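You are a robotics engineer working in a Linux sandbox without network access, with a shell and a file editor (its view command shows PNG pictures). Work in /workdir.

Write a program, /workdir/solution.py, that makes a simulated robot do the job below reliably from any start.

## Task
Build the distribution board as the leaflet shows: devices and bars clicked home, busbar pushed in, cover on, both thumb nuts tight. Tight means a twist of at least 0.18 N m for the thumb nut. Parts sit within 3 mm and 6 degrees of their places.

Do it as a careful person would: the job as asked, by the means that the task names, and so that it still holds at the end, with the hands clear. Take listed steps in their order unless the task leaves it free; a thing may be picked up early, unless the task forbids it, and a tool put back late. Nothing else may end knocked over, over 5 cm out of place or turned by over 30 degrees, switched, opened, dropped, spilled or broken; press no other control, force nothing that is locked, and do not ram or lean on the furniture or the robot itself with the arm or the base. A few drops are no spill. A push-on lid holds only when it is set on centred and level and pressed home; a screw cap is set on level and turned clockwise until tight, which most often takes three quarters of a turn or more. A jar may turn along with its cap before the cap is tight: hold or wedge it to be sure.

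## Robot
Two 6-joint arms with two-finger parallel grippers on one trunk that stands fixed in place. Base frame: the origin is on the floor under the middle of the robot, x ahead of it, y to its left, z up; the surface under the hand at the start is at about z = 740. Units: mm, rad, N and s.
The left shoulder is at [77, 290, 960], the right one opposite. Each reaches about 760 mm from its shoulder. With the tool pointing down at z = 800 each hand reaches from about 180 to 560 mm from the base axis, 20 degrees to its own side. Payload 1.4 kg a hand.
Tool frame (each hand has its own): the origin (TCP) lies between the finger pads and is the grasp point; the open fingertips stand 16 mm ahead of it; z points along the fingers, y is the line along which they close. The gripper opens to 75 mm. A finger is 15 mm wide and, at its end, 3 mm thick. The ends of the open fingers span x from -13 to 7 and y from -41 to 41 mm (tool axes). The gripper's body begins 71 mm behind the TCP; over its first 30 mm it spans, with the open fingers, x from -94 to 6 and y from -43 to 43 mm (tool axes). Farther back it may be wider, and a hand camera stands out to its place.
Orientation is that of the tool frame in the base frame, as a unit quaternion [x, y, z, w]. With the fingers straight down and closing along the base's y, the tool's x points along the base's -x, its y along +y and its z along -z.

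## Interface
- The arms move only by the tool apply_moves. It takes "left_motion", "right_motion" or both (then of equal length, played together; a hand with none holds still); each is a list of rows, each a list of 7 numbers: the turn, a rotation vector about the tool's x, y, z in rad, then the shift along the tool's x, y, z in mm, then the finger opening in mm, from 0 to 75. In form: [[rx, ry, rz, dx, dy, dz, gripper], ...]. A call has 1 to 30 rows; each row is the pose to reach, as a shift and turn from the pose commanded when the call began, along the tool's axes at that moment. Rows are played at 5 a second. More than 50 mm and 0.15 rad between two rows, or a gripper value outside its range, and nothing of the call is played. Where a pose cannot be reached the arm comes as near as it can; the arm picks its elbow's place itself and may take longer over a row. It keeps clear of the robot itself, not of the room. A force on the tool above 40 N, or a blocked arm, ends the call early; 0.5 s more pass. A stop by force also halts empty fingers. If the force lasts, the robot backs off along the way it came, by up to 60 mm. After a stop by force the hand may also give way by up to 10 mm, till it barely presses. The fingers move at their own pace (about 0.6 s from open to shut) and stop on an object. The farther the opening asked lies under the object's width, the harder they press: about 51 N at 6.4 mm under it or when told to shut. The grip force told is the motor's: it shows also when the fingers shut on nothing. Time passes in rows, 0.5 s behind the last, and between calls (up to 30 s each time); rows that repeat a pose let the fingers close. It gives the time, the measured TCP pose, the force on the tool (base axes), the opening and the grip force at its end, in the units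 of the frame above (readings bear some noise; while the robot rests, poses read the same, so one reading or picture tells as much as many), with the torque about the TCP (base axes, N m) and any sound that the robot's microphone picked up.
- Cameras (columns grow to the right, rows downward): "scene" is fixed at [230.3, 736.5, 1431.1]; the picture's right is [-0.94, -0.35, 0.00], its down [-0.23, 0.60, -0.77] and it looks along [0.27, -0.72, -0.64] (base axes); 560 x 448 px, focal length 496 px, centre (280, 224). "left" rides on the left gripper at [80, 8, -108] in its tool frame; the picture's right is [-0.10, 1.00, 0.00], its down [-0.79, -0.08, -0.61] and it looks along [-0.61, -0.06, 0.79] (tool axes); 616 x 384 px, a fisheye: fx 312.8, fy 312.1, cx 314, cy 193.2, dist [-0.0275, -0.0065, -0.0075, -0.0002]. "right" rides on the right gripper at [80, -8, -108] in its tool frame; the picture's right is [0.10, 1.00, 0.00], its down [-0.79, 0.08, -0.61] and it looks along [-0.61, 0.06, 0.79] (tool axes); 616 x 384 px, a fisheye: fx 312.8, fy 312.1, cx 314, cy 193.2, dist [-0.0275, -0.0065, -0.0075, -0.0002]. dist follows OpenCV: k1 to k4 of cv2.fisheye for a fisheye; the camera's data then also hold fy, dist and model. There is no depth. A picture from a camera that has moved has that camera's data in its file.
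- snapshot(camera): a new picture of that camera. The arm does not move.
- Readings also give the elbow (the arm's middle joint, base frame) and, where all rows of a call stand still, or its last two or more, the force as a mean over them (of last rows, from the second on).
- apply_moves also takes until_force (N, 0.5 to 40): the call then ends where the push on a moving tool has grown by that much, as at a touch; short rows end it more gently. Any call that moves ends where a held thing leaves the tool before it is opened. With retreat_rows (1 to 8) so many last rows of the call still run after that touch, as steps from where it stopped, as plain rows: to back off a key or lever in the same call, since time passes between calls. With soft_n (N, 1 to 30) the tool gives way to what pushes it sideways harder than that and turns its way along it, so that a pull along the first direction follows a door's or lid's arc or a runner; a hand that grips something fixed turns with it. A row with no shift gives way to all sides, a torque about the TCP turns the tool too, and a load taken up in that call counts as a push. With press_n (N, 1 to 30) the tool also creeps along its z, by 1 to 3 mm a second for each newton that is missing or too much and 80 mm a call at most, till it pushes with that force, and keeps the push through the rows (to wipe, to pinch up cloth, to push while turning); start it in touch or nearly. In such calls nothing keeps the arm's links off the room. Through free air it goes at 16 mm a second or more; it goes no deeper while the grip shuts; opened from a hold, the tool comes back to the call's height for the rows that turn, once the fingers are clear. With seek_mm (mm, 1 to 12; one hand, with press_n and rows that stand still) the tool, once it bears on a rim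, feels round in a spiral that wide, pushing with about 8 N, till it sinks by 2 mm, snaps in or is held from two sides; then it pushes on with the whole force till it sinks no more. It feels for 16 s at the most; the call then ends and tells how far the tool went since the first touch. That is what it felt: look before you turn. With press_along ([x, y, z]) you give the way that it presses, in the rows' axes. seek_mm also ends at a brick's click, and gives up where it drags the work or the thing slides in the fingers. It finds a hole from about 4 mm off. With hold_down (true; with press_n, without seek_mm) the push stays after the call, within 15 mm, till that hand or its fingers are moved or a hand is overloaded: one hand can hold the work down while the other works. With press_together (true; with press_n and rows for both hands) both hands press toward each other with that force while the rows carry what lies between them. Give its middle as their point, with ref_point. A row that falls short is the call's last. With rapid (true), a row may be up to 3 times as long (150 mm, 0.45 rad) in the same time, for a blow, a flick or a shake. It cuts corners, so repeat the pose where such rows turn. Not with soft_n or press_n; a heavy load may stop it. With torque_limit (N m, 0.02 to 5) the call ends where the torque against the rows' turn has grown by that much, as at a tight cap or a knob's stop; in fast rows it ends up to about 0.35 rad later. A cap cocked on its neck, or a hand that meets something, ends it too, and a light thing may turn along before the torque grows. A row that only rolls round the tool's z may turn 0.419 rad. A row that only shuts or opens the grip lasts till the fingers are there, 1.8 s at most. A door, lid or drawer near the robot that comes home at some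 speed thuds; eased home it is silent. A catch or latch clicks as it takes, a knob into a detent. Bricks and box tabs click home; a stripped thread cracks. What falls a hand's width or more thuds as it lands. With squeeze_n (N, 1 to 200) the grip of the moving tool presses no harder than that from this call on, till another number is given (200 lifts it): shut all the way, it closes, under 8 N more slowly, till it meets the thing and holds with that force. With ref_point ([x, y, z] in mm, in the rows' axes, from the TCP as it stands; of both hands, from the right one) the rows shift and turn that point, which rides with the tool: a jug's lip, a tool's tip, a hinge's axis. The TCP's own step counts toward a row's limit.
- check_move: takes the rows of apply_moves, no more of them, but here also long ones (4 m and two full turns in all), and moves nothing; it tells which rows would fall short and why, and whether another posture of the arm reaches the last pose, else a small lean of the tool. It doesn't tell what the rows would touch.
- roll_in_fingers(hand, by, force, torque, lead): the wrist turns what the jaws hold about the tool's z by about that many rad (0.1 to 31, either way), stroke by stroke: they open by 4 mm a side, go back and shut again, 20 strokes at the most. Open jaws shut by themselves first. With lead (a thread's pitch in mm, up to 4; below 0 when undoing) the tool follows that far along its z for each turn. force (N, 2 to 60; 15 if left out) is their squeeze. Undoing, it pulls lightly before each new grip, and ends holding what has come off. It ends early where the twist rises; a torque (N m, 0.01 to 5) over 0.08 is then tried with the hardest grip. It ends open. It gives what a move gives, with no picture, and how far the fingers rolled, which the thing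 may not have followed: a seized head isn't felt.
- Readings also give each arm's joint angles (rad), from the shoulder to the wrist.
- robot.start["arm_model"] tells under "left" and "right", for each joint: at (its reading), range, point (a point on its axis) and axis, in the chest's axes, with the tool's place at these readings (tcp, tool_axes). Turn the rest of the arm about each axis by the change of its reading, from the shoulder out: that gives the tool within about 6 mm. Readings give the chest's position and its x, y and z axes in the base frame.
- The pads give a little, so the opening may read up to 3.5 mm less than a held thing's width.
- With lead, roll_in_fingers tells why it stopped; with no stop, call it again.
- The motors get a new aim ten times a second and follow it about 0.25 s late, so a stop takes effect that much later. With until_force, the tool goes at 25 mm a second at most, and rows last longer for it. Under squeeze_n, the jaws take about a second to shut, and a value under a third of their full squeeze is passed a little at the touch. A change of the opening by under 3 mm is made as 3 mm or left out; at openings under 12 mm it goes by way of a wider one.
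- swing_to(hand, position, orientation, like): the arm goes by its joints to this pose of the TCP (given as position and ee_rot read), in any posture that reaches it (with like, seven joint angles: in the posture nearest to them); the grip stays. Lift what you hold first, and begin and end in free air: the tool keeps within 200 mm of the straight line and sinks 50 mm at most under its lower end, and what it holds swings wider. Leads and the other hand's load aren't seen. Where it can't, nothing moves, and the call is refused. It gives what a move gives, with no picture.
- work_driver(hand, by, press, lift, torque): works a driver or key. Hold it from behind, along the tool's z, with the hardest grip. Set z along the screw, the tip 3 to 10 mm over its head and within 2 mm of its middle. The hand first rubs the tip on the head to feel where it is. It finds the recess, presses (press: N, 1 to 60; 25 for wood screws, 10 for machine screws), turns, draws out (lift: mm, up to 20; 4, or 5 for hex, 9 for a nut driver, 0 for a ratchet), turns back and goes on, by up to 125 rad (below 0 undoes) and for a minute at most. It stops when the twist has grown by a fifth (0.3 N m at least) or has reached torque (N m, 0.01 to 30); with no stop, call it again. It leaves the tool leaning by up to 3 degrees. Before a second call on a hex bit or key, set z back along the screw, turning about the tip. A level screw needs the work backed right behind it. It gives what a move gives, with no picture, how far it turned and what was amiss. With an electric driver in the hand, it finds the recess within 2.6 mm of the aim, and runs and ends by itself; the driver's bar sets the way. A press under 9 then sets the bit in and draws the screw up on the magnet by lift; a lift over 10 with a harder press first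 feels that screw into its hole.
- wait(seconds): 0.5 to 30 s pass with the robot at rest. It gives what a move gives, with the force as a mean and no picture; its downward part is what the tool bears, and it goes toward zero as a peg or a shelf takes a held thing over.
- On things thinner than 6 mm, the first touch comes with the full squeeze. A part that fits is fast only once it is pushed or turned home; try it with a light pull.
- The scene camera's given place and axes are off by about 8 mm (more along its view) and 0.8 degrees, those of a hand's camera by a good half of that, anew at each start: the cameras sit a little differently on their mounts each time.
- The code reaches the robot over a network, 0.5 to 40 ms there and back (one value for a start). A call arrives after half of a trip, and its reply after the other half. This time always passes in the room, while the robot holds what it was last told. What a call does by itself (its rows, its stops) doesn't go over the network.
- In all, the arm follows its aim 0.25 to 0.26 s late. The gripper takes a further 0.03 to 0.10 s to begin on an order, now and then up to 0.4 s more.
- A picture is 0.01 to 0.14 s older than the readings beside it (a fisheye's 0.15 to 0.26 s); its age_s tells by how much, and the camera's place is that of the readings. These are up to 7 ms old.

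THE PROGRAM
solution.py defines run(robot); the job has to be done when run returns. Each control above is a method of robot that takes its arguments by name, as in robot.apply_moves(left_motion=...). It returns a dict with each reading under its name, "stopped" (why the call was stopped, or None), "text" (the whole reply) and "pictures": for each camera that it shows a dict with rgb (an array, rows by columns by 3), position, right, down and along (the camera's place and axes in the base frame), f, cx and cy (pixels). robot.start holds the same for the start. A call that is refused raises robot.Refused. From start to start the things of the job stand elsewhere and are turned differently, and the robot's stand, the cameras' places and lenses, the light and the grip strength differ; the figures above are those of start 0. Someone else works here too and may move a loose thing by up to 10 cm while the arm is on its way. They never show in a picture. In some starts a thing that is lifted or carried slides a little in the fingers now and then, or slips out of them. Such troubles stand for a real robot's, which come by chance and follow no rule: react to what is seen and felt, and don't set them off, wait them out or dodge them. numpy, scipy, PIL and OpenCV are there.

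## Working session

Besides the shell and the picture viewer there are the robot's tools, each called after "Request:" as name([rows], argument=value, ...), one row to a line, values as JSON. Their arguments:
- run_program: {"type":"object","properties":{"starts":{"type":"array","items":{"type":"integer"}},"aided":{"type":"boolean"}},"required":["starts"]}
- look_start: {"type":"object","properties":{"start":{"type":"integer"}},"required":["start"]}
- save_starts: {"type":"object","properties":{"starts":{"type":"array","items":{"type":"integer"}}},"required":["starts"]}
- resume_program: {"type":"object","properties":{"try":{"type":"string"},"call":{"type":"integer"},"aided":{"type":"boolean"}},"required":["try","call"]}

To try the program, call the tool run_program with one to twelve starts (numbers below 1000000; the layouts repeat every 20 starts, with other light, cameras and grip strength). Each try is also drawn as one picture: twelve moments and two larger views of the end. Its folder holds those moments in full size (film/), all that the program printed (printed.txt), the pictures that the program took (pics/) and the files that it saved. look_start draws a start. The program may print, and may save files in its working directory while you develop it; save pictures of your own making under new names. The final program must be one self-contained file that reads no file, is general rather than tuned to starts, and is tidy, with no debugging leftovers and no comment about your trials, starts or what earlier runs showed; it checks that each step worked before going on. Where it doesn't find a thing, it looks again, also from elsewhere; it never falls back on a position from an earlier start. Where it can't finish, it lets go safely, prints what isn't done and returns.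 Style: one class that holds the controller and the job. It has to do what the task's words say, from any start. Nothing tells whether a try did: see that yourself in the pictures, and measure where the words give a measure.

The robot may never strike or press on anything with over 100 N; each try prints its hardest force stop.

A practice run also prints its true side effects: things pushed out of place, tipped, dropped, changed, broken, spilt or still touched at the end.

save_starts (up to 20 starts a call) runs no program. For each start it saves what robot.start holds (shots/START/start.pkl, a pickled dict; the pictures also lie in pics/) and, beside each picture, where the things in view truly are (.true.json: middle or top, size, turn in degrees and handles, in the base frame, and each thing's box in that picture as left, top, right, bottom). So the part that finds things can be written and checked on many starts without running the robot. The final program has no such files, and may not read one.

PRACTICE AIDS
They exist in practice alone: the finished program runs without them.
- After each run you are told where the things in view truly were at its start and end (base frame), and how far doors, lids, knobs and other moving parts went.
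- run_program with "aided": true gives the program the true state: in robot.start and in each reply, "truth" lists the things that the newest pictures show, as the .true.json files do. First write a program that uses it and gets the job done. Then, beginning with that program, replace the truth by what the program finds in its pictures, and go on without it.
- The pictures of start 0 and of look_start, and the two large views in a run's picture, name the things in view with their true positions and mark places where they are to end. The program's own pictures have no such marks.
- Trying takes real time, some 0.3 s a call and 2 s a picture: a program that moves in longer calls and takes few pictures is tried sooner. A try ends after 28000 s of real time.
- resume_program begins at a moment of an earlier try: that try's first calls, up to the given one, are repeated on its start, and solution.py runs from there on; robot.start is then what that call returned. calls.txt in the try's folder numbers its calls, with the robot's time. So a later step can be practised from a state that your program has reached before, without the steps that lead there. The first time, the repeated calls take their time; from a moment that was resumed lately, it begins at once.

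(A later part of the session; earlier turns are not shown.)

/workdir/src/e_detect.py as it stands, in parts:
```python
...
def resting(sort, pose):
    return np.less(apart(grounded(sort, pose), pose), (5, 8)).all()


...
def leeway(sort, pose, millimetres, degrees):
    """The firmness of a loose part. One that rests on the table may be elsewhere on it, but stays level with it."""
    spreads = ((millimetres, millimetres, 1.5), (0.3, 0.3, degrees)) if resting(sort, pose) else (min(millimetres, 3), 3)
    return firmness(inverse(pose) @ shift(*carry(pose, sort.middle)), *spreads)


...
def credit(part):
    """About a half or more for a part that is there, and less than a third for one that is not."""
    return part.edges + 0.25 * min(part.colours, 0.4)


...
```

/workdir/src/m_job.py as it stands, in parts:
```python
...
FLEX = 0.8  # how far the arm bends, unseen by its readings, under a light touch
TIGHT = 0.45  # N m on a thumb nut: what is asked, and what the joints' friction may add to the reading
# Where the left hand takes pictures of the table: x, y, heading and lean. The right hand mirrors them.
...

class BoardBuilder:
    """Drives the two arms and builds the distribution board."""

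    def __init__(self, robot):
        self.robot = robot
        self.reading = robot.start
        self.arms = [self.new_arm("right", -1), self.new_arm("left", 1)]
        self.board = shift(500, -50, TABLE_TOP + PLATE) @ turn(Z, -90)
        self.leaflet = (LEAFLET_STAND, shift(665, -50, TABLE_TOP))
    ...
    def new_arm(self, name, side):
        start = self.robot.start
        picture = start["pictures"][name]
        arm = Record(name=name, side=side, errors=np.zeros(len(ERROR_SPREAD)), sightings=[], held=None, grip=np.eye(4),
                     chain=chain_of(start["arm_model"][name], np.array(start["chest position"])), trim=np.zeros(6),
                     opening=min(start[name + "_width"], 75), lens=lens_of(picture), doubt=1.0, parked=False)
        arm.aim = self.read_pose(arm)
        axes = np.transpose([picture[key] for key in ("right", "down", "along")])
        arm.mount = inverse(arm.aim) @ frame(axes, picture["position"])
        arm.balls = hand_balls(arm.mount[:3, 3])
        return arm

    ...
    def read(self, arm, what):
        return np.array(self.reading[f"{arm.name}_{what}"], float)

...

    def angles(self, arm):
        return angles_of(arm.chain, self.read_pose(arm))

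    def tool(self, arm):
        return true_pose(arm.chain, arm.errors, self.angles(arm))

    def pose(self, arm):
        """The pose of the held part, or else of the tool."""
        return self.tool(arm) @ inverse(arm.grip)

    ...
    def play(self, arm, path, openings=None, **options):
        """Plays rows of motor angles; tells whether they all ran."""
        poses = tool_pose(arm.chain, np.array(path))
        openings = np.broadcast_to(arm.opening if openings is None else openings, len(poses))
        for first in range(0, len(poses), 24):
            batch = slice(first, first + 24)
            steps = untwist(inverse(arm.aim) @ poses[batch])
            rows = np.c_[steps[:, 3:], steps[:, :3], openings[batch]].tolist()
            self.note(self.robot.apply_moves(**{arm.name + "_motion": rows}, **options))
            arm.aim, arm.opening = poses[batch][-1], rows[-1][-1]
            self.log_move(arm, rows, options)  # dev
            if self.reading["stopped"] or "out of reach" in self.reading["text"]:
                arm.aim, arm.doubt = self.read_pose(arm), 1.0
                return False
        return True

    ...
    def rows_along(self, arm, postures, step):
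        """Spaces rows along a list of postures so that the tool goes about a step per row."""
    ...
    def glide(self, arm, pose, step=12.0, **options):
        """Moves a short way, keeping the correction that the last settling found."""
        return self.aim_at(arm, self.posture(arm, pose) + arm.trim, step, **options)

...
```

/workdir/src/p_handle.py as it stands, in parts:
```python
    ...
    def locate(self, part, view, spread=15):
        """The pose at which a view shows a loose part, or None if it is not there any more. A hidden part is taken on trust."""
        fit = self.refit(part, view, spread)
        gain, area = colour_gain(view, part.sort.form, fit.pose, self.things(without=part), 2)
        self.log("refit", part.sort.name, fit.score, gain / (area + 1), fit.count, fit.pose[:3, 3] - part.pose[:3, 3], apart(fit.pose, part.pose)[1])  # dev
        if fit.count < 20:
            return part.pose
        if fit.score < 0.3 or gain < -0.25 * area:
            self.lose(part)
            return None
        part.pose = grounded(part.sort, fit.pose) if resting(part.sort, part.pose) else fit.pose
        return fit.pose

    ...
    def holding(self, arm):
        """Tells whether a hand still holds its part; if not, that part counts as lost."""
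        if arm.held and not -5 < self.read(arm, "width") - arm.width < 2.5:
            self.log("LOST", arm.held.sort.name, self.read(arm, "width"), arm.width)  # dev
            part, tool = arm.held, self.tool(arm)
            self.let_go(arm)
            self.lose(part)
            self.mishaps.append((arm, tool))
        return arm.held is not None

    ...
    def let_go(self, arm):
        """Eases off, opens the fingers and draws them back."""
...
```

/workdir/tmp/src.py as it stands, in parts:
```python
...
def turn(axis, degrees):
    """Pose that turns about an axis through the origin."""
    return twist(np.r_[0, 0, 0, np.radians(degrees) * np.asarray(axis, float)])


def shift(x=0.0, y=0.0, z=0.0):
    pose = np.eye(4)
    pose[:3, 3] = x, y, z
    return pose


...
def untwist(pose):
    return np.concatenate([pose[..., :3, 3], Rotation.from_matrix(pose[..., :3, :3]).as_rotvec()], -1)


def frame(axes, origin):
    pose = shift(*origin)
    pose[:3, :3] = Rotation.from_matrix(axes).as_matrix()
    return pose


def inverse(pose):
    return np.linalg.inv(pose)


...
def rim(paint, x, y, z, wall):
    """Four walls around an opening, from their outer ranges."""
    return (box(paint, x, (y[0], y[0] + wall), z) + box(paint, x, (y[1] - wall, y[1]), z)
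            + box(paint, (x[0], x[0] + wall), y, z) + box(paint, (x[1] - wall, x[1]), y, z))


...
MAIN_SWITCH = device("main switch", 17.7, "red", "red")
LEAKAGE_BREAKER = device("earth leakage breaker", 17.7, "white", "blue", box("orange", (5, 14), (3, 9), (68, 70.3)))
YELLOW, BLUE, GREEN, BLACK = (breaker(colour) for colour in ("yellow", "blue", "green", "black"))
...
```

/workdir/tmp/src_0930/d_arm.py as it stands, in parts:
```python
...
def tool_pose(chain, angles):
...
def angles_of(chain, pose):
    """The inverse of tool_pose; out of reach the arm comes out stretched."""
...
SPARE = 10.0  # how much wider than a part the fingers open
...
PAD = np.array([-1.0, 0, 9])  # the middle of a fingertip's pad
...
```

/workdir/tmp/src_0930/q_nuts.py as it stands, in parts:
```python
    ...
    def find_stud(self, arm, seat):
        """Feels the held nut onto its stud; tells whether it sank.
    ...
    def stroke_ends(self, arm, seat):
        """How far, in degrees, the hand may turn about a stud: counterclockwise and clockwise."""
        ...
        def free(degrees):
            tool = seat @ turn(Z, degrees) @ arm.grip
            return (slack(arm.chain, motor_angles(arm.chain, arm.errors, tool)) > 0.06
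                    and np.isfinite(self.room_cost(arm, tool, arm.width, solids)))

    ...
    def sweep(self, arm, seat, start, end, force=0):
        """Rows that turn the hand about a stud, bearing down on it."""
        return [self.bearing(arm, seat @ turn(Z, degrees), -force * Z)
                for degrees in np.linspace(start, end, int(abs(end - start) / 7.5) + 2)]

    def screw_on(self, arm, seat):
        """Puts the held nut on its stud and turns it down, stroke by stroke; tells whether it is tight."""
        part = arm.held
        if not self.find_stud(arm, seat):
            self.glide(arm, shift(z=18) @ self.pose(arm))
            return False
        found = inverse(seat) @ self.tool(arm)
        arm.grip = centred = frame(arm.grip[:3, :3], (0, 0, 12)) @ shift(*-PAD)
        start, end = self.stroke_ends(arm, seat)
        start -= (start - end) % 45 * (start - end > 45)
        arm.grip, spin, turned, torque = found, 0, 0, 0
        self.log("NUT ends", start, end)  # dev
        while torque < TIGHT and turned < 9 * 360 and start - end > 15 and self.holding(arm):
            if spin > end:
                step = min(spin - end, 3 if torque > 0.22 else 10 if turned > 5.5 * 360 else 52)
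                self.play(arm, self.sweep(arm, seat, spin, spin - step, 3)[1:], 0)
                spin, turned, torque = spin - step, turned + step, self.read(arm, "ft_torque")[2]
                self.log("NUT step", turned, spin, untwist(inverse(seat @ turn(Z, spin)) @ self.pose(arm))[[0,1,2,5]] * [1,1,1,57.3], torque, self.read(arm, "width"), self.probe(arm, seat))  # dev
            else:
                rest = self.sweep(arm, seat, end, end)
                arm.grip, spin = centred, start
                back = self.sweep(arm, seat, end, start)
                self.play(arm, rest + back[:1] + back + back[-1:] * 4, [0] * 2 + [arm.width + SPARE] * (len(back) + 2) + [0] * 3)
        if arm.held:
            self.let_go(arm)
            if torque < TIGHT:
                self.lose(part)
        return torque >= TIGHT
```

```bash
cd /workdir && cat > dev/nuts.py <<'E'
import glob,re,sys
for f in sorted(g for a in sys.argv[1:] for g in glob.glob('/workdir/runs/%s*/log.txt'%a)):
    cur=None; out=[]
    for l in open(f):
        w=l.split()
        if w[1:3]==['NUT','ends']: cur=[]; out.append((w[3],w[4],cur))
        if w[1:3]==['NUT','step']:
            r=l.split(']')[1].split(); cur.append((float(w[3]),float(r[0]),float(r[1])))
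    print(f.split('/')[3],' | '.join('%s..%s end %d tq %.2f early max %.2f min %.2f w %.1f-%.1f'%(a,b,c[-1][0],c[-1][1],max([t for n,t,_ in c if n<2000]),min([t for n,t,_ in c]),min(x[2] for x in c),max(x[2] for x in c)) for a,b,c in out if c))
E
python dev/nuts.py 029 030 031 032 033 034; cat src/c_vision.py
```

```text
029_start101 
029_start102 
029_start103 
029_start104 
030_start101 
030_start105 
030_start106 
030_start108 
030_start109 
030_start112 
030_start114 
030_start116 
031_start200 
031_start203 115..-110 end 2200 tq 0.46 early max 0.20 min -0.01 w 22.9-23.8 | 125..-100 end 2224 tq 0.47 early max 0.10 min -0.03 w 23.2-24.9
031_start207 125..-100 end 2218 tq 0.67 early max 0.31 min 0.02 w 23.2-23.9
031_start211 
032_start220 70..-110 end 2205 tq 0.58 early max 0.11 min -0.01 w 23.0-23.2 | 60..-120 end 2357 tq 0.49 early max 0.19 min 0.00 w 23.0-23.5
032_start225 65..-115 end 2285 tq 0.83 early max 0.22 min -0.01 w 23.2-23.9 | 85..-95 end 2185 tq 0.48 early max 0.08 min -0.03 w 23.2-23.9
032_start231 35..-55 end 2315 tq 0.92 early max 0.12 min -0.06 w 23.0-24.7 | 60..-165 end 2222 tq 0.48 early max 0.18 min -0.02 w 23.0-24.7
032_start232 
033_start222 
033_start229 
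033_start234 
033_start236 
034_start241 90..-135 end 2208 tq 0.46 early max 0.13 min -0.02 w 23.2-23.6 | 55..-125 end 2203 tq 0.59 early max 0.07 min -0.03 w 23.2-23.6
034_start242 120..-105 end 2183 tq 0.49 early max 0.09 min -0.03 w 23.0-24.5 | 65..-115 end 2317 tq 0.46 early max 0.13 min -0.01 w 23.0-24.0
034_start244 70..-110 end 2212 tq 0.50 early max 0.21 min -0.02 w 23.0-23.4 | 85..-95 end 2210 tq 0.46 early max 0.09 min -0.01 w 23.0-23.4
034_start246 85..-140 end 2340 tq 0.45 early max 0.15 min -0.04 w 22.9-24.5 | 100..-125 end 2209 tq 0.50 early max 0.09 min -0.05 w 23.0-23.9
# ---------------------------------------------------------------- the gripper, in the tool frame

FINGER_FRONT = 6.5
FINGER = np.array([[16, -4.5, 2.2], [14, -6.5, 3.0], [2, -17.3, 5.1], [-10, -25.2, 7.2], [-46, -50.5, 22.0],
                   [-52, -58, 23.0], [-65, -92, 23.5]])  # sections: z, rear x, thickness
PAD_GIVE = 2.1  # how far shut fingers press into each other


def finger_sections(opening, side):
    return np.array([[(x, side * (opening / 2 + y), z) for x in (rear, FINGER_FRONT) for y in (0, thick)]
                     for z, rear, thick in FINGER])


def gripper_mask(lens, mount, opening):
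    """Pixels that show neither the gripper nor the dark rim of the lens."""
    hidden = np.zeros(lens.size[::-1], np.uint8)
    lumps = [[(x, y + d, z) for x in (-90, -40, 0) for d in (0, 11) for z in (-62, -100)] for y in range(-44, 44, 11)]
    lumps.append([(x, y - opening / 2, z) for x in (-12, 7) for y in (-23, 0, 36) for z in (-58, -75)])
    for side in (-1, 1):
        sections = finger_sections(opening, side)
        lumps += [np.vstack(pair) for pair in zip(sections, sections[1:])]
    for lump in lumps:
        pixels = project(lens, carry(inverse(mount), lump))
        cv2.fillConvexPoly(hidden, cv2.convexHull(np.round(pixels).astype(np.int32)), 1)
    rim = np.ones_like(hidden)
    cv2.circle(rim, tuple(int(c) for c in lens.centre), int(lens.focal[0] * 0.985), 0, -1)
    return cv2.dilate(hidden | rim, np.ones((5, 5), np.uint8), borderValue=1) == 0


def trunk_mask(lens, camera):
    """Pixels that do not show the top of the trunk."""
    coarse = 4 * np.indices(np.array(lens.size) // 4).T + 1.5
    reach = cast(SHELF, inverse(camera), rays(lens, coarse.reshape(-1, 2)))[0].reshape(coarse.shape[:2])
    return cv2.resize(np.uint8(np.isinf(reach)), lens.size, interpolation=cv2.INTER_NEAREST) > 0


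# ---------------------------------------------------------------- colours and edges


def tones(rgb):
    """Log brightness and two log colour ratios."""
    red, green, blue = np.moveaxis(np.log(np.asarray(rgb, np.float32) + 14), -1, 0)
    return np.stack([(red + green + blue) / 3, 2 * (red - green), 1.2 * (red + green - 2 * blue) / 2], -1)


EDGE_WEIGHT = 0.3  # neighbouring samples of an edge err alike, so each counts little
PAINT_TONES = tones([COLOURS[name] for name in PAINTS])


def sample(image, pixels):
    pixels = np.asarray(pixels, np.float32)
    flat = pixels.reshape(-1, 2)
    padded = np.vstack([flat, np.zeros((-len(flat) % 1024, 2), np.float32)]).reshape(-1, 1024, 2)
    values = cv2.remap(image, padded, None, cv2.INTER_LINEAR, borderMode=cv2.BORDER_REPLICATE)
    return values.reshape(padded.size // 2, -1)[:len(flat)].reshape(pixels.shape[:-1] + image.shape[2:])


def in_sight(view, pixels):
    column, row = np.round(np.moveaxis(pixels, -1, 0)).astype(int)
    return view.clear[np.clip(row, 0, view.clear.shape[0] - 1), np.clip(column, 0, view.clear.shape[1] - 1)]


def cast_scene(scene, directions):
    """Like cast, for a list of (shape, pose in the camera's frame); rays that miss get the table's paint."""
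    count = len(directions)
    reach, paint, normal = np.full(count, np.inf), np.zeros(count, int), np.zeros((count, 3))
    owner = np.full(count, -1)
    for index, (form, pose) in enumerate(scene):
        middle = carry(pose, (form.low + form.high) / 2)
        aimed = np.flatnonzero(np.linalg.norm(np.cross(directions, middle), axis=1)
                               < np.linalg.norm(form.high - form.low) / 2)
        if len(aimed):
            near, colour, facing = cast(form, pose, directions[aimed])
            first = near < reach[aimed]
            rows = aimed[first]
            reach[rows], paint[rows], normal[rows], owner[rows] = near[first], colour[first], facing[first], index
    return reach, paint, normal, owner


def visible_edges(view, form, pose, others=(), spacing=3.0):
    """The edge samples of a shape that the view should show, with the contrast to expect across them."""
    points = carry(pose, form.points)
    pixels = project(view.lens, points)
    ahead = project(view.lens, points + form.tangents @ pose[:3, :3].T) - pixels
    length = np.linalg.norm(ahead, axis=1)
    across = unit(ahead)[:, ::-1] * (1, -1)
    keep = np.flatnonzero(in_sight(view, pixels) & (length * np.linalg.norm(points, axis=1) > 90))
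    offsets = np.array([-2.2, -0.3, 0.3, 2.2])
    cells = np.c_[np.round(pixels[keep] / spacing), form.source[keep]].astype(int)
    keep = keep[np.unique(cells @ np.array([1, 1 << 10, 1 << 20, 1 << 28, 1 << 31]), return_index=True)[1]]
    if not len(keep):
        return Record(index=keep, across=np.zeros((0, 2)), contrast=np.zeros((0, 3)), trust=np.zeros(0))
    probes = pixels[keep, None] + offsets[:, None] * across[keep, None]
    reach, paint, normal, owner = (v.reshape(len(keep), 4, *v.shape[1:]) for v in
                                   cast_scene([(form, pose), *others], rays(view.lens, probes).reshape(-1, 3)))
    distance = np.linalg.norm(points[keep], axis=1)

    def alike(i, j):
        return (paint[:, i] == paint[:, j]) & ((normal[:, i] * normal[:, j]).sum(1) > 0.7) & (owner[:, i] == owner[:, j])

    close = np.abs(reach[:, 1:3] - distance[:, None]) < 0.012 * distance[:, None] + 0.5
    shown = close.any(1) & (reach[:, 1:3].min(1) > 0.975 * distance - 1) & ~alike(1, 2)
    painted = paint[:, 1] != paint[:, 2]
    wide = np.where(painted, (paint[:, 0] == paint[:, 1]) & (paint[:, 2] == paint[:, 3]), alike(0, 1) & alike(2, 3))
    shown &= wide & in_sight(view, probes).all(1)
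    contrast = PAINT_TONES[paint[:, 2]] - PAINT_TONES[paint[:, 1]]
    trust = np.where(np.linalg.norm(contrast, axis=1) > 0.3, 1.0, 0.5)
    return Record(index=keep[shown], across=across[keep[shown]], contrast=contrast[shown], trust=trust[shown])


def edge_strength(step, contrast):
    """How well changes of tone fit the expected contrasts."""
    light, hue = contrast[..., 0], np.linalg.norm(contrast[..., 1:], axis=-1)
    along = (step[..., 1:] * unit(contrast[..., 1:])).sum(-1)
    bright = np.where(np.abs(light) > 0.6, np.maximum(step[..., 0] * np.sign(light), 0),
                      np.abs(step[..., 0]) * np.where(hue > 0.45, 0.5, 0.8))
    return np.where(hue > 0.45, np.maximum(along + np.minimum(bright, np.maximum(3 * along + 0.1, 0)), 0),
                    bright * np.exp(-np.linalg.norm(step[..., 1:], axis=-1) ** 2 / (0.1 + 2 * hue + bright) ** 2))


def find_edges(view, pixels, across, contrast, reach):
    """Offsets along the normals to the best fitting edges of the picture, and their strengths from 0 to 1."""
    steps = np.arange(-reach - 1.5, reach + 1.6, 0.5)
    line = pixels[:, None] + steps[:, None] * across[:, None]
    along = across[:, None, ::-1] * (1.2, -1.2)
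    profile = (sample(view.smooth, line) + sample(view.smooth, line + along) + sample(view.smooth, line - along)) / 3
    tone = tones(profile)
    strength = edge_strength(tone[:, 4:] - tone[:, :-4], contrast[:, None]) * in_sight(view, line[:, 2:-2])
    steps = steps[3:-3]
    peak = (strength[:, 1:-1] >= strength[:, :-2]) & (strength[:, 1:-1] > strength[:, 2:])
    merit = peak * strength[:, 1:-1] / (strength[:, 1:-1] + 0.25) * np.exp(-0.5 * (steps / reach) ** 2)
    best, rows = merit.argmax(1), np.arange(len(pixels))
    found = strength[rows, best + 1] * (merit[rows, best] > 0)
    # The place of the edge is taken from the plain colours, where blur is symmetric.
    change = profile[:, 4:] - profile[:, :-4]
    slope = np.maximum((change * unit(change[rows, best + 1])[:, None]).sum(-1), 0)
    window = np.clip(best[:, None] + 1 + np.arange(-3, 4), 0, slope.shape[1] - 1)
    weight = slope[rows[:, None], window]
    weight = np.maximum(weight - 0.5 * weight.max(1, keepdims=True), 0) + 1e-6
    offset = (weight * (window - 1)).sum(1) / weight.sum(1) * 0.5 + steps[0]
    return offset, found ** 2 / (found ** 2 + 0.08 ** 2)


def pixel_slopes(lens, points, across):
    """Change of the pixels along their normals per shift (mm) and turn (rad) of points in the camera's frame."""
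    here = project(lens, points)
    slide = np.stack([((project(lens, points + 0.05 * axis) - here) * across).sum(1) / 0.05 for axis in (X, Y, Z)], 1)
    return np.c_[slide, np.cross(points, slide)]


def adjoint(pose):
    """Turns a small shift and turn in a pose's own frame into one in the outer frame."""
    matrix = np.kron(np.eye(2), pose[:3, :3])
    matrix[:3, 3:] = np.cross(pose[:3, 3], pose[:3, :3].T).T
    return matrix


def edge_terms(view, form, pose, edges, reach):
    """Slopes (per step in the shape's own frame), offsets and weights that pull a shape onto the picture's edges."""
    if len(edges.index) < 3:
        return np.zeros((0, 6)), np.zeros(0), np.zeros(0)
    points = carry(pose, form.points[edges.index])
    offset, strength = find_edges(view, project(view.lens, points), edges.across, edges.contrast, reach)
    return pixel_slopes(view.lens, points, edges.across) @ adjoint(pose), offset, strength * edges.trust


def robust(miss, scale):
    return 1 / (1 + (miss / scale) ** 2) ** 2


def firmness(frame_in_shape, millimetres, degrees):
    """How firmly a shape's pose is known, from its spreads along and about the axes of some frame."""
    weights = np.r_[np.broadcast_to(millimetres, 3), np.radians(np.broadcast_to(degrees, 3))] ** -2.0
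    change = adjoint(inverse(frame_in_shape))
    return (change.T * weights) @ change


def fit_pose(views, form, pose, reaches, others=(), firm=None, expected=None):
    """Pulls a shape onto the edges of some pictures, against a firmness that holds it to an expected pose.
    Also tells how many of its edges were found, and how firmly they fix it."""
    firm = firmness(np.eye(4), 30, 10) if firm is None else firm
    for reach in reaches:
        terms, wanted = [], 10
        for view in views:
            into = inverse(view.camera)
            edges = visible_edges(view, form, into @ pose, [(other, into @ place) for other, place in others])
            terms.append(edge_terms(view, form, into @ pose, edges, reach))
            wanted += edges.trust.sum()
        slopes, offsets, weights = (np.concatenate(column) for column in zip(*terms))
        back = np.zeros(6) if expected is None else untwist(inverse(pose) @ expected)
        step = np.zeros(6)
        for widen in (1.5, 1.5, 1, 1, 1):
            pull = weights * robust(slopes @ step - offsets, widen * max(reach / 2, 0.8))
            sharpness = EDGE_WEIGHT * (slopes.T * pull) @ slopes + firm
            step = np.linalg.solve(sharpness, EDGE_WEIGHT * (slopes.T * pull) @ offsets + firm @ back)
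        pose = pose @ twist(step)
    return Record(pose=pose, score=pull.sum() / wanted, count=wanted, firm=sharpness)


def finger_outline(opening):
    """Points on the outline of the fingers as their camera sees it, with its direction and outward side."""
    opening = opening if opening > 1 else -PAD_GIVE
    depths = np.arange(15.0, -44, -2)
    rear, thick = (np.interp(-depths, -FINGER[:, 0], FINGER[:, column]) for column in (1, 2))
    samples = []
    for side in (-1, 1):
        lines = [(np.c_[0 * depths + FINGER_FRONT, side * (opening / 2 + thick), depths], side * Y)]
        if opening > 40:
            lines.append((np.c_[rear, 0 * depths + side * opening / 2, depths][1:], -X))
        for line, outward in lines:
            samples += [(p, t, outward) for p, t in zip(line, unit(np.gradient(line, axis=0)))]
        samples += [((FINGER_FRONT, side * (opening / 2 + 1.1), FINGER[0, 0]), Y, Z)] * 4
    return np.array(samples).transpose(1, 0, 2)


def fit_mount(views, nominal):
    """The camera's true place on the tool, from the outline of the fingers in its pictures."""
    prior = np.diag(np.array([5, 5, 8, 0.008, 0.008, 0.008]) ** -2.0)
    tool = inverse(nominal)
    for reach in (24, 20, 14, 10, 6, 4, 3, 2, 2):
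        terms = []
        for view in views:
            points, tangents, outward = finger_outline(view.opening)
            pixels, ahead, beyond = (project(view.lens, carry(tool, points + 0.1 * d)) for d in (0, tangents, outward))
            across = unit(ahead - pixels)[:, ::-1] * (1, -1)
            across *= np.sign(dot(beyond - pixels, across))[:, None]
            terms.append((pixel_slopes(view.lens, carry(tool, points), across),
                          *find_edges(view, pixels, across, np.tile(X, (len(points), 1)), reach)))
        slopes, offsets, weights = (np.concatenate(column) for column in zip(*terms))
        step = np.zeros(6)
        for _ in range(5):
            pull = weights * robust(slopes @ step - offsets, max(reach / 2, 0.8))
            step = np.linalg.solve((slopes.T * pull) @ slopes + prior,
                                   (slopes.T * pull) @ offsets - prior @ untwist(tool @ nominal))
        tool = twist(step) @ tool
    return inverse(tool), pull.mean()


def rough_board_poses(view):
    """Likely poses of the board, from where the picture shows grey amid the table's colour."""
    tone = tones(view.smooth)
    warmth = np.clip((tone[..., 1] + tone[..., 2] - 0.45) / 0.25, -1, 1).astype(np.float32)
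    ring = np.array([(x, y) for x in np.linspace(-1, 1, 13) for y in (-1, 1)]
                    + [(x, y) for x in (-1, 1) for y in np.linspace(-0.75, 0.75, 6)])
    points = np.vstack([np.c_[ring * (142, 77), 0 * ring[:, 0]], np.c_[ring * (160, 95), 0 * ring[:, 0] - PLATE]])
    places = np.array([(x, y, TABLE_TOP + PLATE) for x in range(380, 620, 6) for y in range(-220, 140, 6)])
    found = []
    for yaw in range(-114, -64, 3):
        pixels = project(view.lens, carry(inverse(view.camera), carry(turn(Z, yaw), points) + places[:, None]))
        score = (sample(warmth, pixels) * in_sight(view, pixels)) @ np.repeat((-1, 1), len(ring))
        found.append((score.max(), shift(*places[score.argmax()]) @ turn(Z, yaw)))
    return [pose for _, pose in sorted(found, key=lambda entry: -entry[0])[:3]]
```

```bash
cd /workdir && grep -H " refit " runs/03[1-4]*/log.txt | sed -E 's/runs\///; s/\/log.txt:/ /; s/earth leakage breaker/RCD/; s/ (breaker|bar|nut|stop|switch|socket|cartridge) /_\1 /; s/ +/ /g' | awk '$5<0.42 || $6<0.0' | cut -c1-110; grep -h " refit " runs/03[1-4]*/log.txt | wc -l; grep -H " grip " runs/03[1-4]*/log.txt | sed -E 's/runs\///; s/\/log.txt:/ /; s/ +/ /g' | awk '$4<0.35' | cut -c1-110;  grep -H "local board" runs/03[1-4]*/log.txt | sed -E 's/runs\///; s/\/log.txt:/ /; s/ +/ /g' | awk '$5<0.4' | cut -c1-110; grep -H "INSPECT" runs/03[1-4]*/log.txt | sed -E 's/runs\///; s/\/log.txt:/ /; s/earth leakage breaker/RCD/; s/ (breaker|bar|nut|stop|switch|socket|cartridge) /_\1 /; s/ +/ /g' | awk '$5<0.42' | cut -c1-120
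```

```text
031_start203 155.7 refit busbar 0.34 -0.07 205.50 [ -8.62 -11.84 -0.22] 0.60
031_start207 321.3 refit neutral_bar 0.29 -0.06 150.50 [20. 13.89 1.44] 3.92
031_start207 1051.2 refit end_stop 0.37 0.61 97.00 [-2.39 -2.75 0.09] 0.17
031_start211 359.4 refit earth_bar 0.39 0.01 171.00 [-9.87 5.18 -1.43] 0.35
031_start211 424.3 refit earth_bar 0.37 -0.00 170.00 [-16.6 -0.66 -0.66] 1.20
031_start211 544.4 refit earth_bar 0.39 0.05 171.00 [ -4.79 -11.48 1.11] 6.04
031_start211 602.4 refit earth_bar 0.40 0.16 169.50 [ 1.05 0.63 -2. ] 1.84
032_start220 936.4 refit end_stop 0.38 0.74 110.50 [ 1.4 0.67 -0.95] 0.50
032_start220 955.0 refit end_stop 0.32 0.77 99.00 [-1.25 0.67 -0.04] 0.01
032_start225 163.7 refit arrester_socket 0.39 0.44 135.50 [-0.12 2.36 2.28] 0.31
032_start225 334.2 refit neutral_bar 0.45 -0.03 150.00 [ 1.52 -2.1 4.3 ] 3.99
032_start225 874.0 refit blue_breaker 0.73 -0.06 246.00 [-0.05 -0.9 -0.33] 0.11
032_start225 1195.5 refit end_stop 0.41 0.75 99.50 [ 1.51 -2.26 -0.73] 0.07
032_start231 300.0 refit neutral_bar 0.70 -0.01 143.50 [-1. -0.49 0.89] 2.50
032_start231 1039.5 refit blue_breaker 0.63 -0.21 194.00 [ 0.03 0.76 -1.75] 0.24
032_start231 1333.8 refit end_stop 0.36 0.50 97.00 [-3.78 -1.11 -0.37] 0.30
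032_start231 1580.1 refit cover 0.41 0.92 849.00 [0.92 1.73 2.91] 0.66
032_start232 619.8 refit neutral_bar 0.04 -0.13 149.50 [-1.41 9.74 0.07] 3.21
032_start232 869.4 refit RCD 0.66 -0.05 239.50 [-0.67 1.71 -0.65] 0.30
032_start232 909.8 refit yellow_breaker 0.65 -0.12 249.00 [ 1.76 -0.38 -0.28] 0.21
032_start232 1142.7 refit black_breaker 0.55 -0.09 109.00 [-0.14 1.18 1.74] 0.84
032_start232 1200.3 refit green_breaker 0.32 0.07 119.00 [-8.13 -7.24 -0.65] 0.15
032_start232 1204.3 refit green_breaker 0.23 0.01 132.50 [-2.26 2.05 -2.1 ] 0.34
033_start222 461.0 refit earth_bar 0.39 0.29 123.50 [-1.25 0.85 0.51] 0.08
033_start222 464.3 refit earth_bar 0.38 0.05 125.50 [0.57 0.15 1.4 ] 1.95
033_start222 540.0 refit main_switch 0.07 -1.12 176.00 [-13. 11.77 0.01] 2.76
033_start229 3125.5 refit thumb_nut 0.34 0.37 52.00 [ 0.58 0.9 -0.28] 1.44
033_start234 1601.8 refit end_stop 0.33 0.49 103.00 [-3.76 -1.92 -0.11] 4.29
033_start234 1614.6 refit end_stop 0.31 0.51 108.50 [ 1.72 -0.45 0.01] 0.24
033_start234 1695.8 refit end_stop 0.35 0.72 96.00 [-0.64 2.07 -0.55] 0.50
033_start234 2107.7 refit busbar 0.33 -0.03 165.00 [-4.24 0.09 0.86] 0.30
033_start236 597.2 refit earth_bar 0.35 0.11 162.50 [ 0.5 -1.11 0.62] 0.09
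033_start236 629.5 refit earth_bar 0.38 0.18 162.00 [ 0.66 -0.57 0.39] 2.62
033_start236 1327.1 refit green_breaker 0.20 0.39 215.50 [-0.24 -0.59 0.51] 0.04
033_start236 1381.0 refit green_breaker 0.22 0.48 215.50 [-5.98 0.25 0.64] 0.52
033_start236 1435.9 refit green_breaker 0.21 0.41 220.50 [-3.62 0.96 0.47] 0.53
033_start236 1490.2 refit green_breaker 0.21 0.44 219.00 [-5.19 2.69 0.39] 0.53
033_start236 1544.8 refit green_breaker 0.19 0.38 215.50 [-2.66 1.39 0.45] 0.58
033_start236 1594.4 refit green_breaker 0.19 0.39 214.50 [-4.3 -2.14 0.25] 0.78
033_start236 1649.0 refit green_breaker 0.19 0.40 212.50 [-3.81 -0.53 0.23] 0.67
033_start236 1698.7 refit green_breaker 0.19 0.39 216.50 [-4.11 0.63 0.33] 0.71
033_start236 1754.1 refit green_breaker 0.19 0.40 209.50 [-3.76 0.65 0.56] 0.57
033_start236 1810.4 refit green_breaker 0.20 0.41 215.50 [-4.23 0.34 0.52] 0.60
033_start236 1862.2 refit green_breaker 0.20 0.39 217.50 [-4.16 0.18 0.4 ] 0.72
033_start236 1920.3 refit green_breaker 0.19 0.39 214.50 [-4.03 0.15 0.46] 0.62
033_start236 1977.5 refit green_breaker 0.22 0.43 220.50 [-4.46 0.51 0.59] 0.55
033_start236 2036.8 refit green_breaker 0.20 0.41 214.50 [-4.83 0.75 0.43] 0.53
033_start236 2094.3 refit green_breaker 0.20 0.42 210.50 [-4.25 -0.5 0.44] 0.59
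034_start242 263.4 refit neutral_bar 0.39 0.30 165.50 [-0.07 2.13 0.81] 2.49
034_start242 1066.0 refit end_stop 0.38 0.57 112.50 [ 2.11 1.97 -0.51] 0.45
034_start244 660.8 refit earth_bar 0.55 -0.08 162.00 [ 0.44 -0.58 2. ] 3.86
034_start246 250.0 refit neutral_bar 0.33 -0.07 157.00 [0.45 2.91 3.01] 4.93
034_start246 995.5 refit end_stop 0.36 0.45 94.50 [-0.95 -0.94 0.11] 0.67
034_start246 1532.1 refit thumb_nut 0.28 0.11 59.50 [ 2.03 -1.03 2.69] 0.41
034_start246 1574.2 refit thumb_nut 0.23 0.14 54.50 [1.29 2.67 3.49] 0.45
653
032_start225 174.9 grip 0.29 79.50 [ 0.97 -0.09 0.56 -0.55 3.14 0.81]
032_start225 1693.8 local board 0.19 1040.50 [ 1.67 -6.1 1.54 0.08 0.07 0.37]
034_start246 1195.5 local board 0.39 799.50 [ 0.34 0.49 0.65 0.08 0.2 -0.09]
032_start231 1394.0 INSPECT end_stop 0.22 13.00 [-0.3 0.47 0.24 -0.09 -0.09 0.04]
```

```bash
cd /workdir && cp -r src tmp/src_1020 && python - <<'E'
def sub(p,a,b):
    s=open(p).read(); assert s.count(a)==1,(p,a,s.count(a)); open(p,'w').write(s.replace(a,b))
sub('src/m_job.py','''        """Plays rows of motor angles; tells whether they all ran."""
        poses = tool_pose(arm.chain, np.array(path))
        openings = np.broadcast_to(arm.opening if openings is None else openings, len(poses))
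''','''        """Plays rows of motor angles; tells whether they all ran. A hand that has lost its part stays where it is."""
        if self.slipped(arm):
            return False
        lead = self.rows_along(arm, np.linspace(angles_of(arm.chain, arm.aim), path[0], 9), 46)[:-1]
        poses = tool_pose(arm.chain, np.vstack([lead, path]))
        openings = np.r_[[arm.opening] * len(lead), np.broadcast_to(arm.opening if openings is None else openings, len(path))]
''')
sub('src/m_job.py','''    def angles(self, arm):
''','''    def slipped(self, arm):
        return arm.held is not None and not -5 < self.read(arm, "width") - arm.width < 2.5

    def angles(self, arm):
''')
sub('src/p_handle.py','''        if arm.held and not -5 < self.read(arm, "width") - arm.width < 2.5:
''','''        if self.slipped(arm):
''')
sub('src/p_handle.py','''        if fit.score < 0.3 or gain < -0.25 * area:
''','''        if credit(Record(edges=fit.score, colours=gain / (area + 1))) < 0.3 or gain < -0.25 * area:
''')
sub('src/e_detect.py','''    spreads = ((millimetres, millimetres, 1.5), (0.3, 0.3, degrees)) if resting(sort, pose) else (min(millimetres, 3), 3)
''','''    level = (millimetres, millimetres, max(1.5, 5 - millimetres)), (0.3, 0.3, degrees)
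    spreads = level if resting(sort, pose) else (min(millimetres, 3), 3)
''')
sub('src/m_job.py','TIGHT = 0.45 ','TIGHT = 0.52 ')
s=open('src/q_nuts.py').read()
i=s.index('    def screw_on(')
s=s[:i]+'''    def turn_nut(self, arm, seat, start, end, most):
        """Turns the held nut in strokes from one angle to another, by some degrees or till it resists. Gives the degrees."""
        centred = frame(arm.grip[:3, :3], (0, 0, 12)) @ shift(*-PAD)
        way, turned, torque = np.sign(end - start), 0, 0
        while torque < TIGHT and turned < most and self.holding(arm):
            if arm.spin != end:
                step = min(abs(end - arm.spin), 3 if torque > 0.22 else 10 if turned > 5.5 * 360 else 52)
                self.play(arm, self.sweep(arm, seat, arm.spin, arm.spin + way * step, 3)[1:], 0)
                arm.spin, turned, torque = arm.spin + way * step, turned + step, -way * self.read(arm, "ft_torque")[2]
                self.log("NUT step", turned, arm.spin, untwist(inverse(seat @ turn(Z, arm.spin)) @ self.pose(arm))[[0,1,2,5]] * [1,1,1,57.3], torque, self.read(arm, "width"), self.probe(arm, seat))  # dev
            else:
                rest = self.sweep(arm, seat, end, end)
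                arm.grip, arm.spin = centred, start
                back = self.sweep(arm, seat, end, start)
                self.play(arm, rest + back[:1] + back + back[-1:] * 4, [0] * 2 + [arm.width + SPARE] * (len(back) + 2) + [0] * 3)
        return turned

    def screw_on(self, arm, seat):
        """Puts the held nut on its stud and turns it down; tells whether it is tight. One that will not run down is taken off."""
        if self.find_stud(arm, seat):
            found = inverse(seat) @ self.tool(arm)
            arm.grip = frame(arm.grip[:3, :3], (0, 0, 12)) @ shift(*-PAD)
            start, end = self.stroke_ends(arm, seat)
            start -= (start - end) % 45 * (start - end > 45)
            arm.grip, arm.spin = found, 0
            self.log("NUT ends", start, end)  # dev
            turned = self.turn_nut(arm, seat, start, end, 8 * 360 * (start - end > 15))
            if 4 * 360 < turned < 8 * 360 and arm.held:
                self.let_go(arm)
                return True
            if 0 < turned < 8 * 360:
                self.turn_nut(arm, seat, end, start, turned + 180)
        self.glide(arm, shift(z=18) @ self.pose(arm))
        return False
'''
open('src/q_nuts.py','w').write(s)
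E
cat src/d_arm.py | sed -n 1,240p
```

```text
# ---------------------------------------------------------------- the arm
# Its angles are: heading, shoulder, elbow, wrist pitch, wrist sway and roll.

JOINTS = [0, 1, 3, 4, 5, 6]
STIFFNESS = np.array([80e3, 80e3, 80e3, 10e3, 10e3, 10e3])  # N mm per rad
# How far the readings may be off: joint offsets, sag of shoulder, pitch and sway, the arm's foot, the tool.
ERROR_SPREAD = np.r_[np.radians([1.0, 0.7, 0.7, 4.0, 1.5, 4.0, 0.4, 0.9, 0.7]),
                     4.0, 4.0, 4.0, np.radians([0.5, 0.5, 0.01]), 1.5, 1.5, 2.0, np.radians([0.5, 0.5, 0.5])]


def chain_of(model, chest):
    """The measures and angle limits of an arm from the robot's model of it."""
    point, axis = np.array(model["point"])[JOINTS] + chest, np.array(model["axis"])[JOINTS]
    tool = frame(np.transpose(model["tool_axes"]), model["tcp"] + chest)
    wrist = point[5] + axis[5] * (axis[5] @ (point[4] - point[5]))
    chain = Record(foot=np.r_[point[0, :2], point[1, 2]], lead=np.linalg.norm((point[1] - point[0])[:2]),
                   links=np.linalg.norm(np.diff([*point[1:4], wrist], axis=0), axis=1),
                   wrist=carry(inverse(tool), wrist))
    angles = angles_of(chain, tool)
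    nudged = tool_pose(chain, angles + 0.01 * np.eye(6))
    sense = np.sign((untwist(nudged @ inverse(tool))[:, 3:] * axis).sum(1))
    travel = np.array(model["range"])[JOINTS] - np.array(model["at"])[JOINTS, None]
    chain.limits = np.sort(angles[:, None] + sense[:, None] * travel).T
    return chain


def joint_points(chain, angles):
    """Places of shoulder, elbow, pitch joint and wrist."""
    heading, slopes = angles[..., :1], np.cumsum(angles[..., 1:4], -1)[..., None]
    outward = np.cos(heading) * X + np.sin(heading) * Y
    links = chain.links[:, None] * (np.sin(slopes) * outward[..., None, :] + np.cos(slopes) * Z)
    return np.cumsum(np.concatenate([(chain.foot + chain.lead * outward)[..., None, :], links], -2), -2)


def tool_pose(chain, angles):
    points = joint_points(chain, angles)
    heading, sway, roll = angles[..., :1], angles[..., 4:5], angles[..., 5:]
    side, link = np.cos(heading) * Y - np.sin(heading) * X, unit(points[..., 3, :] - points[..., 2, :])
    back, ahead = np.cross(side, link), np.cos(sway) * link + np.sin(sway) * side
    front = np.cos(roll) * back + np.sin(roll) * np.cross(ahead, back)
    pose = np.zeros(angles.shape[:-1] + (4, 4)) + np.eye(4)
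    pose[..., :3, :3] = np.stack([front, np.cross(ahead, front), ahead], -1)
    pose[..., :3, 3] = points[..., 3, :] - pose[..., :3, :3] @ chain.wrist
    return pose


def angles_of(chain, pose):
    """The inverse of tool_pose; out of reach the arm comes out stretched."""
    wrist = pose[..., :3, :3] @ chain.wrist + pose[..., :3, 3] - chain.foot
    front, ahead = pose[..., :3, 0], pose[..., :3, 2]
    outward = unit(wrist * (1, 1, 0))
    side = np.cross(Z, outward)
    link = unit(ahead - dot(ahead, side)[..., None] * side)
    joint = wrist - chain.links[2] * link
    far, high, (upper, fore) = dot(joint, outward) - chain.lead, joint[..., 2], chain.links[:2]
    elbow = np.arccos(np.clip((far ** 2 + high ** 2 - upper ** 2 - fore ** 2) / (2 * upper * fore), -1, 1))
    shoulder = np.arctan2(far, high) - np.arctan2(fore * np.sin(elbow), upper + fore * np.cos(elbow))
    pitch = np.pi - np.arctan2(dot(link, outward), -link[..., 2]) - shoulder - elbow
    back = np.cross(side, link)
    return np.stack([np.arctan2(outward[..., 1], outward[..., 0]), shoulder, elbow, pitch,
                     np.arcsin(dot(ahead, side)), np.arctan2(dot(front, np.cross(ahead, back)), dot(front, back))], -1)


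def slack(chain, angles):
    """Radians to the nearest joint limit; a nearly stretched elbow counts as one."""
    room = np.minimum(angles - chain.limits[0], chain.limits[1] - angles).min(-1)
    return np.minimum(room, angles[..., 2] - 0.3)


def joint_errors(errors, angles):
    loads = np.sin([angles[..., 1] - 0.6, angles[..., 1:4].sum(-1), angles[..., 4]])
    return errors[:6] + np.moveaxis(loads, 0, -1) * errors[6:9] @ np.eye(6)[[1, 3, 4]]


def foot_error(chain, errors):
    return shift(*chain.foot) @ twist(errors[9:15]) @ shift(*-chain.foot)


def true_pose(chain, errors, angles):
    """Where the tool really is when the motors read these angles."""
    return foot_error(chain, errors) @ tool_pose(chain, angles + joint_errors(errors, angles)) @ twist(errors[15:])


def motor_angles(chain, errors, pose):
    """The inverse of true_pose."""
    angles = angles_of(chain, inverse(foot_error(chain, errors)) @ pose @ inverse(twist(errors[15:])))
    return angles - joint_errors(errors, angles - joint_errors(errors, angles))


def aim_beyond(chain, errors, angles, point, force):
    """How far the soft motors must aim beyond some angles for a point of the tool to exert a force."""
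    points = true_pose(chain, errors, angles + 1e-4 * np.eye(7, 6)) @ np.r_[point, 1]
    return (points[:6] - points[6])[:, :3] / 1e-4 @ force / STIFFNESS


def calibrate(arms, board):
    """Fits both arms' errors to their sightings of the board, and returns the board's pose."""
    size = len(ERROR_SPREAD)
    for _ in range(4):
        matrix = np.diag(np.r_[1e-4, 1e-4, 1, np.tile(ERROR_SPREAD ** -2, len(arms))])
        pull = -np.concatenate([np.zeros(3)] + [arm.errors / ERROR_SPREAD ** 2 for arm in arms])
        for number, arm in enumerate(arms):
            if not arm.sightings:
                continue
            angles, seen, whiten = (np.array(column) for column in zip(*arm.sightings))

            def misses(errors, pose):
                steps = untwist(inverse(pose) @ true_pose(arm.chain, errors, angles) @ arm.mount @ seen)
                return (whiten @ steps[..., None])[..., 0]

            miss = misses(arm.errors, board)
            slopes = np.stack([misses(arm.errors, board @ twist(step)) - miss for step in 1e-4 * np.eye(6)[[0, 1, 5]]]
                              + [misses(arm.errors + step, board) - miss for step in 1e-4 * np.eye(size)], -1) / 1e-4
            weighted = slopes / np.sqrt(1 + dot(miss, miss) / 25)[:, None, None]
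            rows = np.r_[0:3, 3 + number * size + np.arange(size)]
            matrix[np.ix_(rows, rows)] += np.einsum("nki,nkj->ij", weighted, slopes)
            pull[rows] -= np.einsum("nki,nk->i", weighted, miss)
        step = np.linalg.solve(matrix, pull)
        board = board @ twist([step[0], step[1], 0, 0, 0, step[2]])
        for arm, change in zip(arms, step[3:].reshape(-1, size)):
            arm.errors = arm.errors + change
    return board


# ---------------------------------------------------------------- keeping clear of things

HOVER = 45.0  # how far the fingers stand back from a grip for the last look
SPARE = 10.0  # how much wider than a part the fingers open


@functools.cache
def finger_balls(opening):
    """Points (x, y, z, 0) on both fingers."""
    depths = np.r_[16:-12:-4.0, -14:-66:-8.0]
    rear, thick = (np.interp(-depths, -FINGER[:, 0], FINGER[:, column]) for column in (1, 2))
    return np.array([(x, side * (opening / 2 + y), z, 0) for side in (-1, 1) for z, r, t in zip(depths, rear, thick)
                     for x in np.linspace(r, FINGER_FRONT, 3 + int(-r / 12)) for y in (0, t)])


def hand_balls(camera):
    """Balls (x, y, z, radius) that cover the gripper's body, its motor and the camera."""
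    body = [(x, y, z, 10) for x in np.linspace(-85, -5, 6) for y in np.linspace(-35, 35, 5) for z in (-73, -88)]
    body += [(x, y, -54, 2) for x in (-91, -74) for y in np.linspace(-48, 48, 9)]
    motor = [(-44, 0, z, 32) for z in (-115, -140)]
    return np.array(body + motor + [(87, camera[1], -117, 19)] + [(x, 0, -118, 10) for x in (0, 20, 40, 60)])


def arm_balls(chain, angles):
    """Balls in the base frame that cover the forearm and the wrist."""
    points = joint_points(chain, angles)
    blend = np.array([[0, 1, 0, 0], [0, 0.7, 0.3, 0], [0, 0.45, 0.55, 0], [0, 0.2, 0.8, 0], [0, 0, 1, 0], [0, 0, 0, 1]])
    side = np.cos(angles[0]) * Y - np.sin(angles[0]) * X
    motor = points[3] + 55 * np.cross(unit(points[3] - points[2]), side)
    return np.c_[np.vstack([blend @ points, motor]), [45, 40, 40, 40, 45, 42, 42]]


def carry_balls(pose, balls):
    return np.c_[carry(pose, balls[:, :3]), balls[:, 3]]


def swept(balls):
    """Balls that ride on the tool, along its way to a grip."""
    return np.vstack([balls - (0, 0, back, 0) for back in (0, HOVER / 2, HOVER)])


def solids_of(items):
    """All the solid boxes of some (shape, pose) pairs."""
    return Record(centre=np.vstack([carry(pose, form.centre[form.solid]) for form, pose in items]),
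                  axes=np.vstack([pose[:3, :3] @ form.axes[form.solid] for form, pose in items]),
                  half=np.vstack([form.half[form.solid] for form, _ in items]))


def clearance(solids, balls, enough=25.0):
    """The least gap between balls and solids, if it is less than enough."""
    low, high = (balls[:, :3] - balls[:, 3:]).min(0), (balls[:, :3] + balls[:, 3:]).max(0)
    extent = (np.abs(solids.axes) @ solids.half[..., None])[..., 0] + enough
    near = ((solids.centre + extent > low) & (solids.centre - extent < high)).all(1)
    if not near.any():
        return enough
    nearby = Record(centre=solids.centre[near], axes=solids.axes[near], half=solids.half[near])
    return min(enough, (gaps(nearby, balls[:, :3]) - balls[:, 3:]).min())


# ---------------------------------------------------------------- ways to hold a part

REGRIP = 6.0  # the cost of setting a part down and taking it anew
PAD = np.array([-1.0, 0, 9])  # the middle of a fingertip's pad
TIP = np.array([1.0, 0, 16])
PAD_POINTS = np.array([(x, 0, z) for z in np.arange(15.0, -12, -2) for x in np.arange(6.0, -26, -2)
                       if x > np.interp(-z, -FINGER[:, 0], FINGER[:, 1])])


def grips_of(sort):
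    """Tool poses in a part's frame that hold it, with their widths and a cost that grows as the pads touch less."""
    grips = []
    own = solids_of([(sort.form, np.eye(4))])
    for axis, width, places in sort.holds:
        ahead = -X if axis[2] else -Z
        square = frame(np.c_[np.cross(axis, ahead), axis, ahead], (0, 0, 0))
        balls = swept(np.vstack([finger_balls(width + SPARE), hand_balls((0, 0, 0))]))
        for place, pitch, flip in itertools.product(places, range(-180, 180, 5), (0, 180)):
            pose = shift(*place) @ turn(axis, pitch) @ square @ turn(Z, flip) @ shift(*-PAD)
            touch = min((gaps(own, carry(pose, PAD_POINTS + side * (width / 2 - 1) * Y)).min(1) < 0).sum()
                        for side in (-1, 1))
            room = clearance(own, carry_balls(pose, balls), SPARE / 2) if touch >= 10 else 0
            if room > 1.5:
                grips.append((pose, width, (25 / touch) ** 2 + (3 / room) ** 3))
    poses, widths, costs = (np.array(column) for column in zip(*grips))
    return Record(poses=poses, widths=widths, costs=costs)


def penalty(room, least, easy):
    """A cost that is 1 where there is easy room, and endless where there is less than the least."""
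    return np.where(room > least, (easy / np.maximum(room, least)) ** 2, np.inf)


def least(costs):
    return np.unravel_index(costs.argmin(), costs.shape)


def cheapest_way(first, between, last, grip_costs):
    """The best way to a seat by one or two places on the table, from the costs of each arm's grips at the start,
    at each place and at the seat. Gives the total for each first grip, and the way's (place, arm, grip) steps."""
    finishing = between + np.float32(last + grip_costs)
    detour = between + (finishing.min((1, 2), keepdims=True) + REGRIP)
    retaking = between + np.float32(np.minimum(last, detour.min(0)) + grip_costs)
    totals = between + np.float32(first) + (retaking.min((1, 2), keepdims=True) + REGRIP)
    chosen = least(totals)
    side, number = least(retaking[chosen[0]])
    steps, further = [chosen, (chosen[0], side, number)], detour[:, side, number].argmin()
    if detour[further, side, number] < last[side, number]:
        steps += [(further, side, number), (further, *least(finishing[further]))]
    return totals[chosen[0]], steps
```

```bash
cd /workdir && python - <<'E'
def sub(p,a,b):
    s=open(p).read(); assert s.count(a)==1,(p,a,s.count(a)); open(p,'w').write(s.replace(a,b))
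p='src/q_nuts.py'
sub(p,'''        centred = frame(arm.grip[:3, :3], (0, 0, 12)) @ shift(*-PAD)
''','')
sub(p,'arm.grip, arm.spin = centred, start','arm.grip, arm.spin = centred(arm.grip), start')
sub(p,'''            found = inverse(seat) @ self.tool(arm)
            arm.grip = frame(arm.grip[:3, :3], (0, 0, 12)) @ shift(*-PAD)
            start, end = self.stroke_ends(arm, seat)
            start -= (start - end) % 45 * (start - end > 45)
            arm.grip, arm.spin = found, 0
''','''            arm.grip, arm.spin = inverse(seat) @ self.tool(arm), 0
            start, end = self.stroke_ends(arm, seat)
            start -= (start - end) % 45 * (start - end > 45)
''')
sub(p,'tool = seat @ turn(Z, degrees) @ arm.grip','tool = seat @ turn(Z, degrees) @ centred(arm.grip)')
sub('src/m_job.py','''class BoardBuilder:''','''def centred(grip):
    """A grip on a thumb nut, moved to the middle of its rim."""
    return frame(grip[:3, :3], (0, 0, 12)) @ shift(*-PAD)


class BoardBuilder:''')
sub('src/m_job.py','doubt=1.0, parked=False)','doubt=1.0, spin=0, parked=False)')
E
cat src/q_nuts.py | sed -n 38,100p; python dev/build.py dev LIMIT=3500; cat dev/build.py; grep -n "CHECKPOINT step" runs/034_start241/log.txt | tail -3
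```

```text
                return True
        return False

    def stroke_ends(self, arm, seat):
        """How far, in degrees, the hand may turn about a stud: counterclockwise and clockwise."""
        solids = self.obstacles()

        def free(degrees):
            tool = seat @ turn(Z, degrees) @ centred(arm.grip)
            return (slack(arm.chain, motor_angles(arm.chain, arm.errors, tool)) > 0.06
                    and np.isfinite(self.room_cost(arm, tool, arm.width, solids)))

        return [[0, *itertools.takewhile(free, range(0, 48 * step, step))][-1] for step in (5, -5)]

    def sweep(self, arm, seat, start, end, force=0):
        """Rows that turn the hand about a stud, bearing down on it."""
        return [self.bearing(arm, seat @ turn(Z, degrees), -force * Z)
                for degrees in np.linspace(start, end, int(abs(end - start) / 7.5) + 2)]

    def turn_nut(self, arm, seat, start, end, most):
        """Turns the held nut in strokes from one angle to another, by some degrees or till it resists. Gives the degrees."""
        way, turned, torque = np.sign(end - start), 0, 0
        while torque < TIGHT and turned < most and self.holding(arm):
            if arm.spin != end:
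                step = min(abs(end - arm.spin), 3 if torque > 0.22 else 10 if turned > 5.5 * 360 else 52)
                self.play(arm, self.sweep(arm, seat, arm.spin, arm.spin + way * step, 3)[1:], 0)
                arm.spin, turned, torque = arm.spin + way * step, turned + step, -way * self.read(arm, "ft_torque")[2]
                self.log("NUT step", turned, arm.spin, untwist(inverse(seat @ turn(Z, arm.spin)) @ self.pose(arm))[[0,1,2,5]] * [1,1,1,57.3], torque, self.read(arm, "width"), self.probe(arm, seat))  # dev
            else:
                rest = self.sweep(arm, seat, end, end)
                arm.grip, arm.spin = centred(arm.grip), start
                back = self.sweep(arm, seat, end, start)
                self.play(arm, rest + back[:1] + back + back[-1:] * 4, [0] * 2 + [arm.width + SPARE] * (len(back) + 2) + [0] * 3)
        return turned

    def screw_on(self, arm, seat):
        """Puts the held nut on its stud and turns it down; tells whether it is tight. One that will not run down is taken off."""
        if self.find_stud(arm, seat):
            arm.grip, arm.spin = inverse(seat) @ self.tool(arm), 0
            start, end = self.stroke_ends(arm, seat)
            start -= (start - end) % 45 * (start - end > 45)
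            self.log("NUT ends", start, end)  # dev
            turned = self.turn_nut(arm, seat, start, end, 8 * 360 * (start - end > 15))
            if 4 * 360 < turned < 8 * 360 and arm.held:
                self.let_go(arm)
                return True
            if 0 < turned < 8 * 360:
                self.turn_nut(arm, seat, end, start, turned + 180)
        self.glide(arm, shift(z=18) @ self.pose(arm))
        return False
2367 lines
import sys,glob,re
def source():
    src=''
    for f in sorted(glob.glob('/workdir/src/[a-z]_*.py')):
        t=open(f).read().strip('\n')
        src+=('' if not src else '\n\n' if t.startswith('    ') else '\n\n\n')+t
    return src+'\n'
if __name__=='__main__':
    # build.py final | build.py dev [experiment.py ...] [NAME=value ...]
    src=source()
    if sys.argv[1]=='final':
        src=''.join(l for l in src.splitlines(True) if not l.rstrip().endswith('# dev'))
    else:
        src+='\n\n'+open('/workdir/dev/hooks.py').read()+''.join('\n'+(f+'\n' if '=' in f else open('/workdir/dev/'+f).read()) for f in sys.argv[2:])
    compile(src,'solution.py','exec'); open('/workdir/solution.py','w').write(src); print(len(src.splitlines()),'lines')
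1501:1021.7 CHECKPOINT step 879
1714:1254.9 CHECKPOINT step 1000
1734:1270.5 CHECKPOINT step 1010
```

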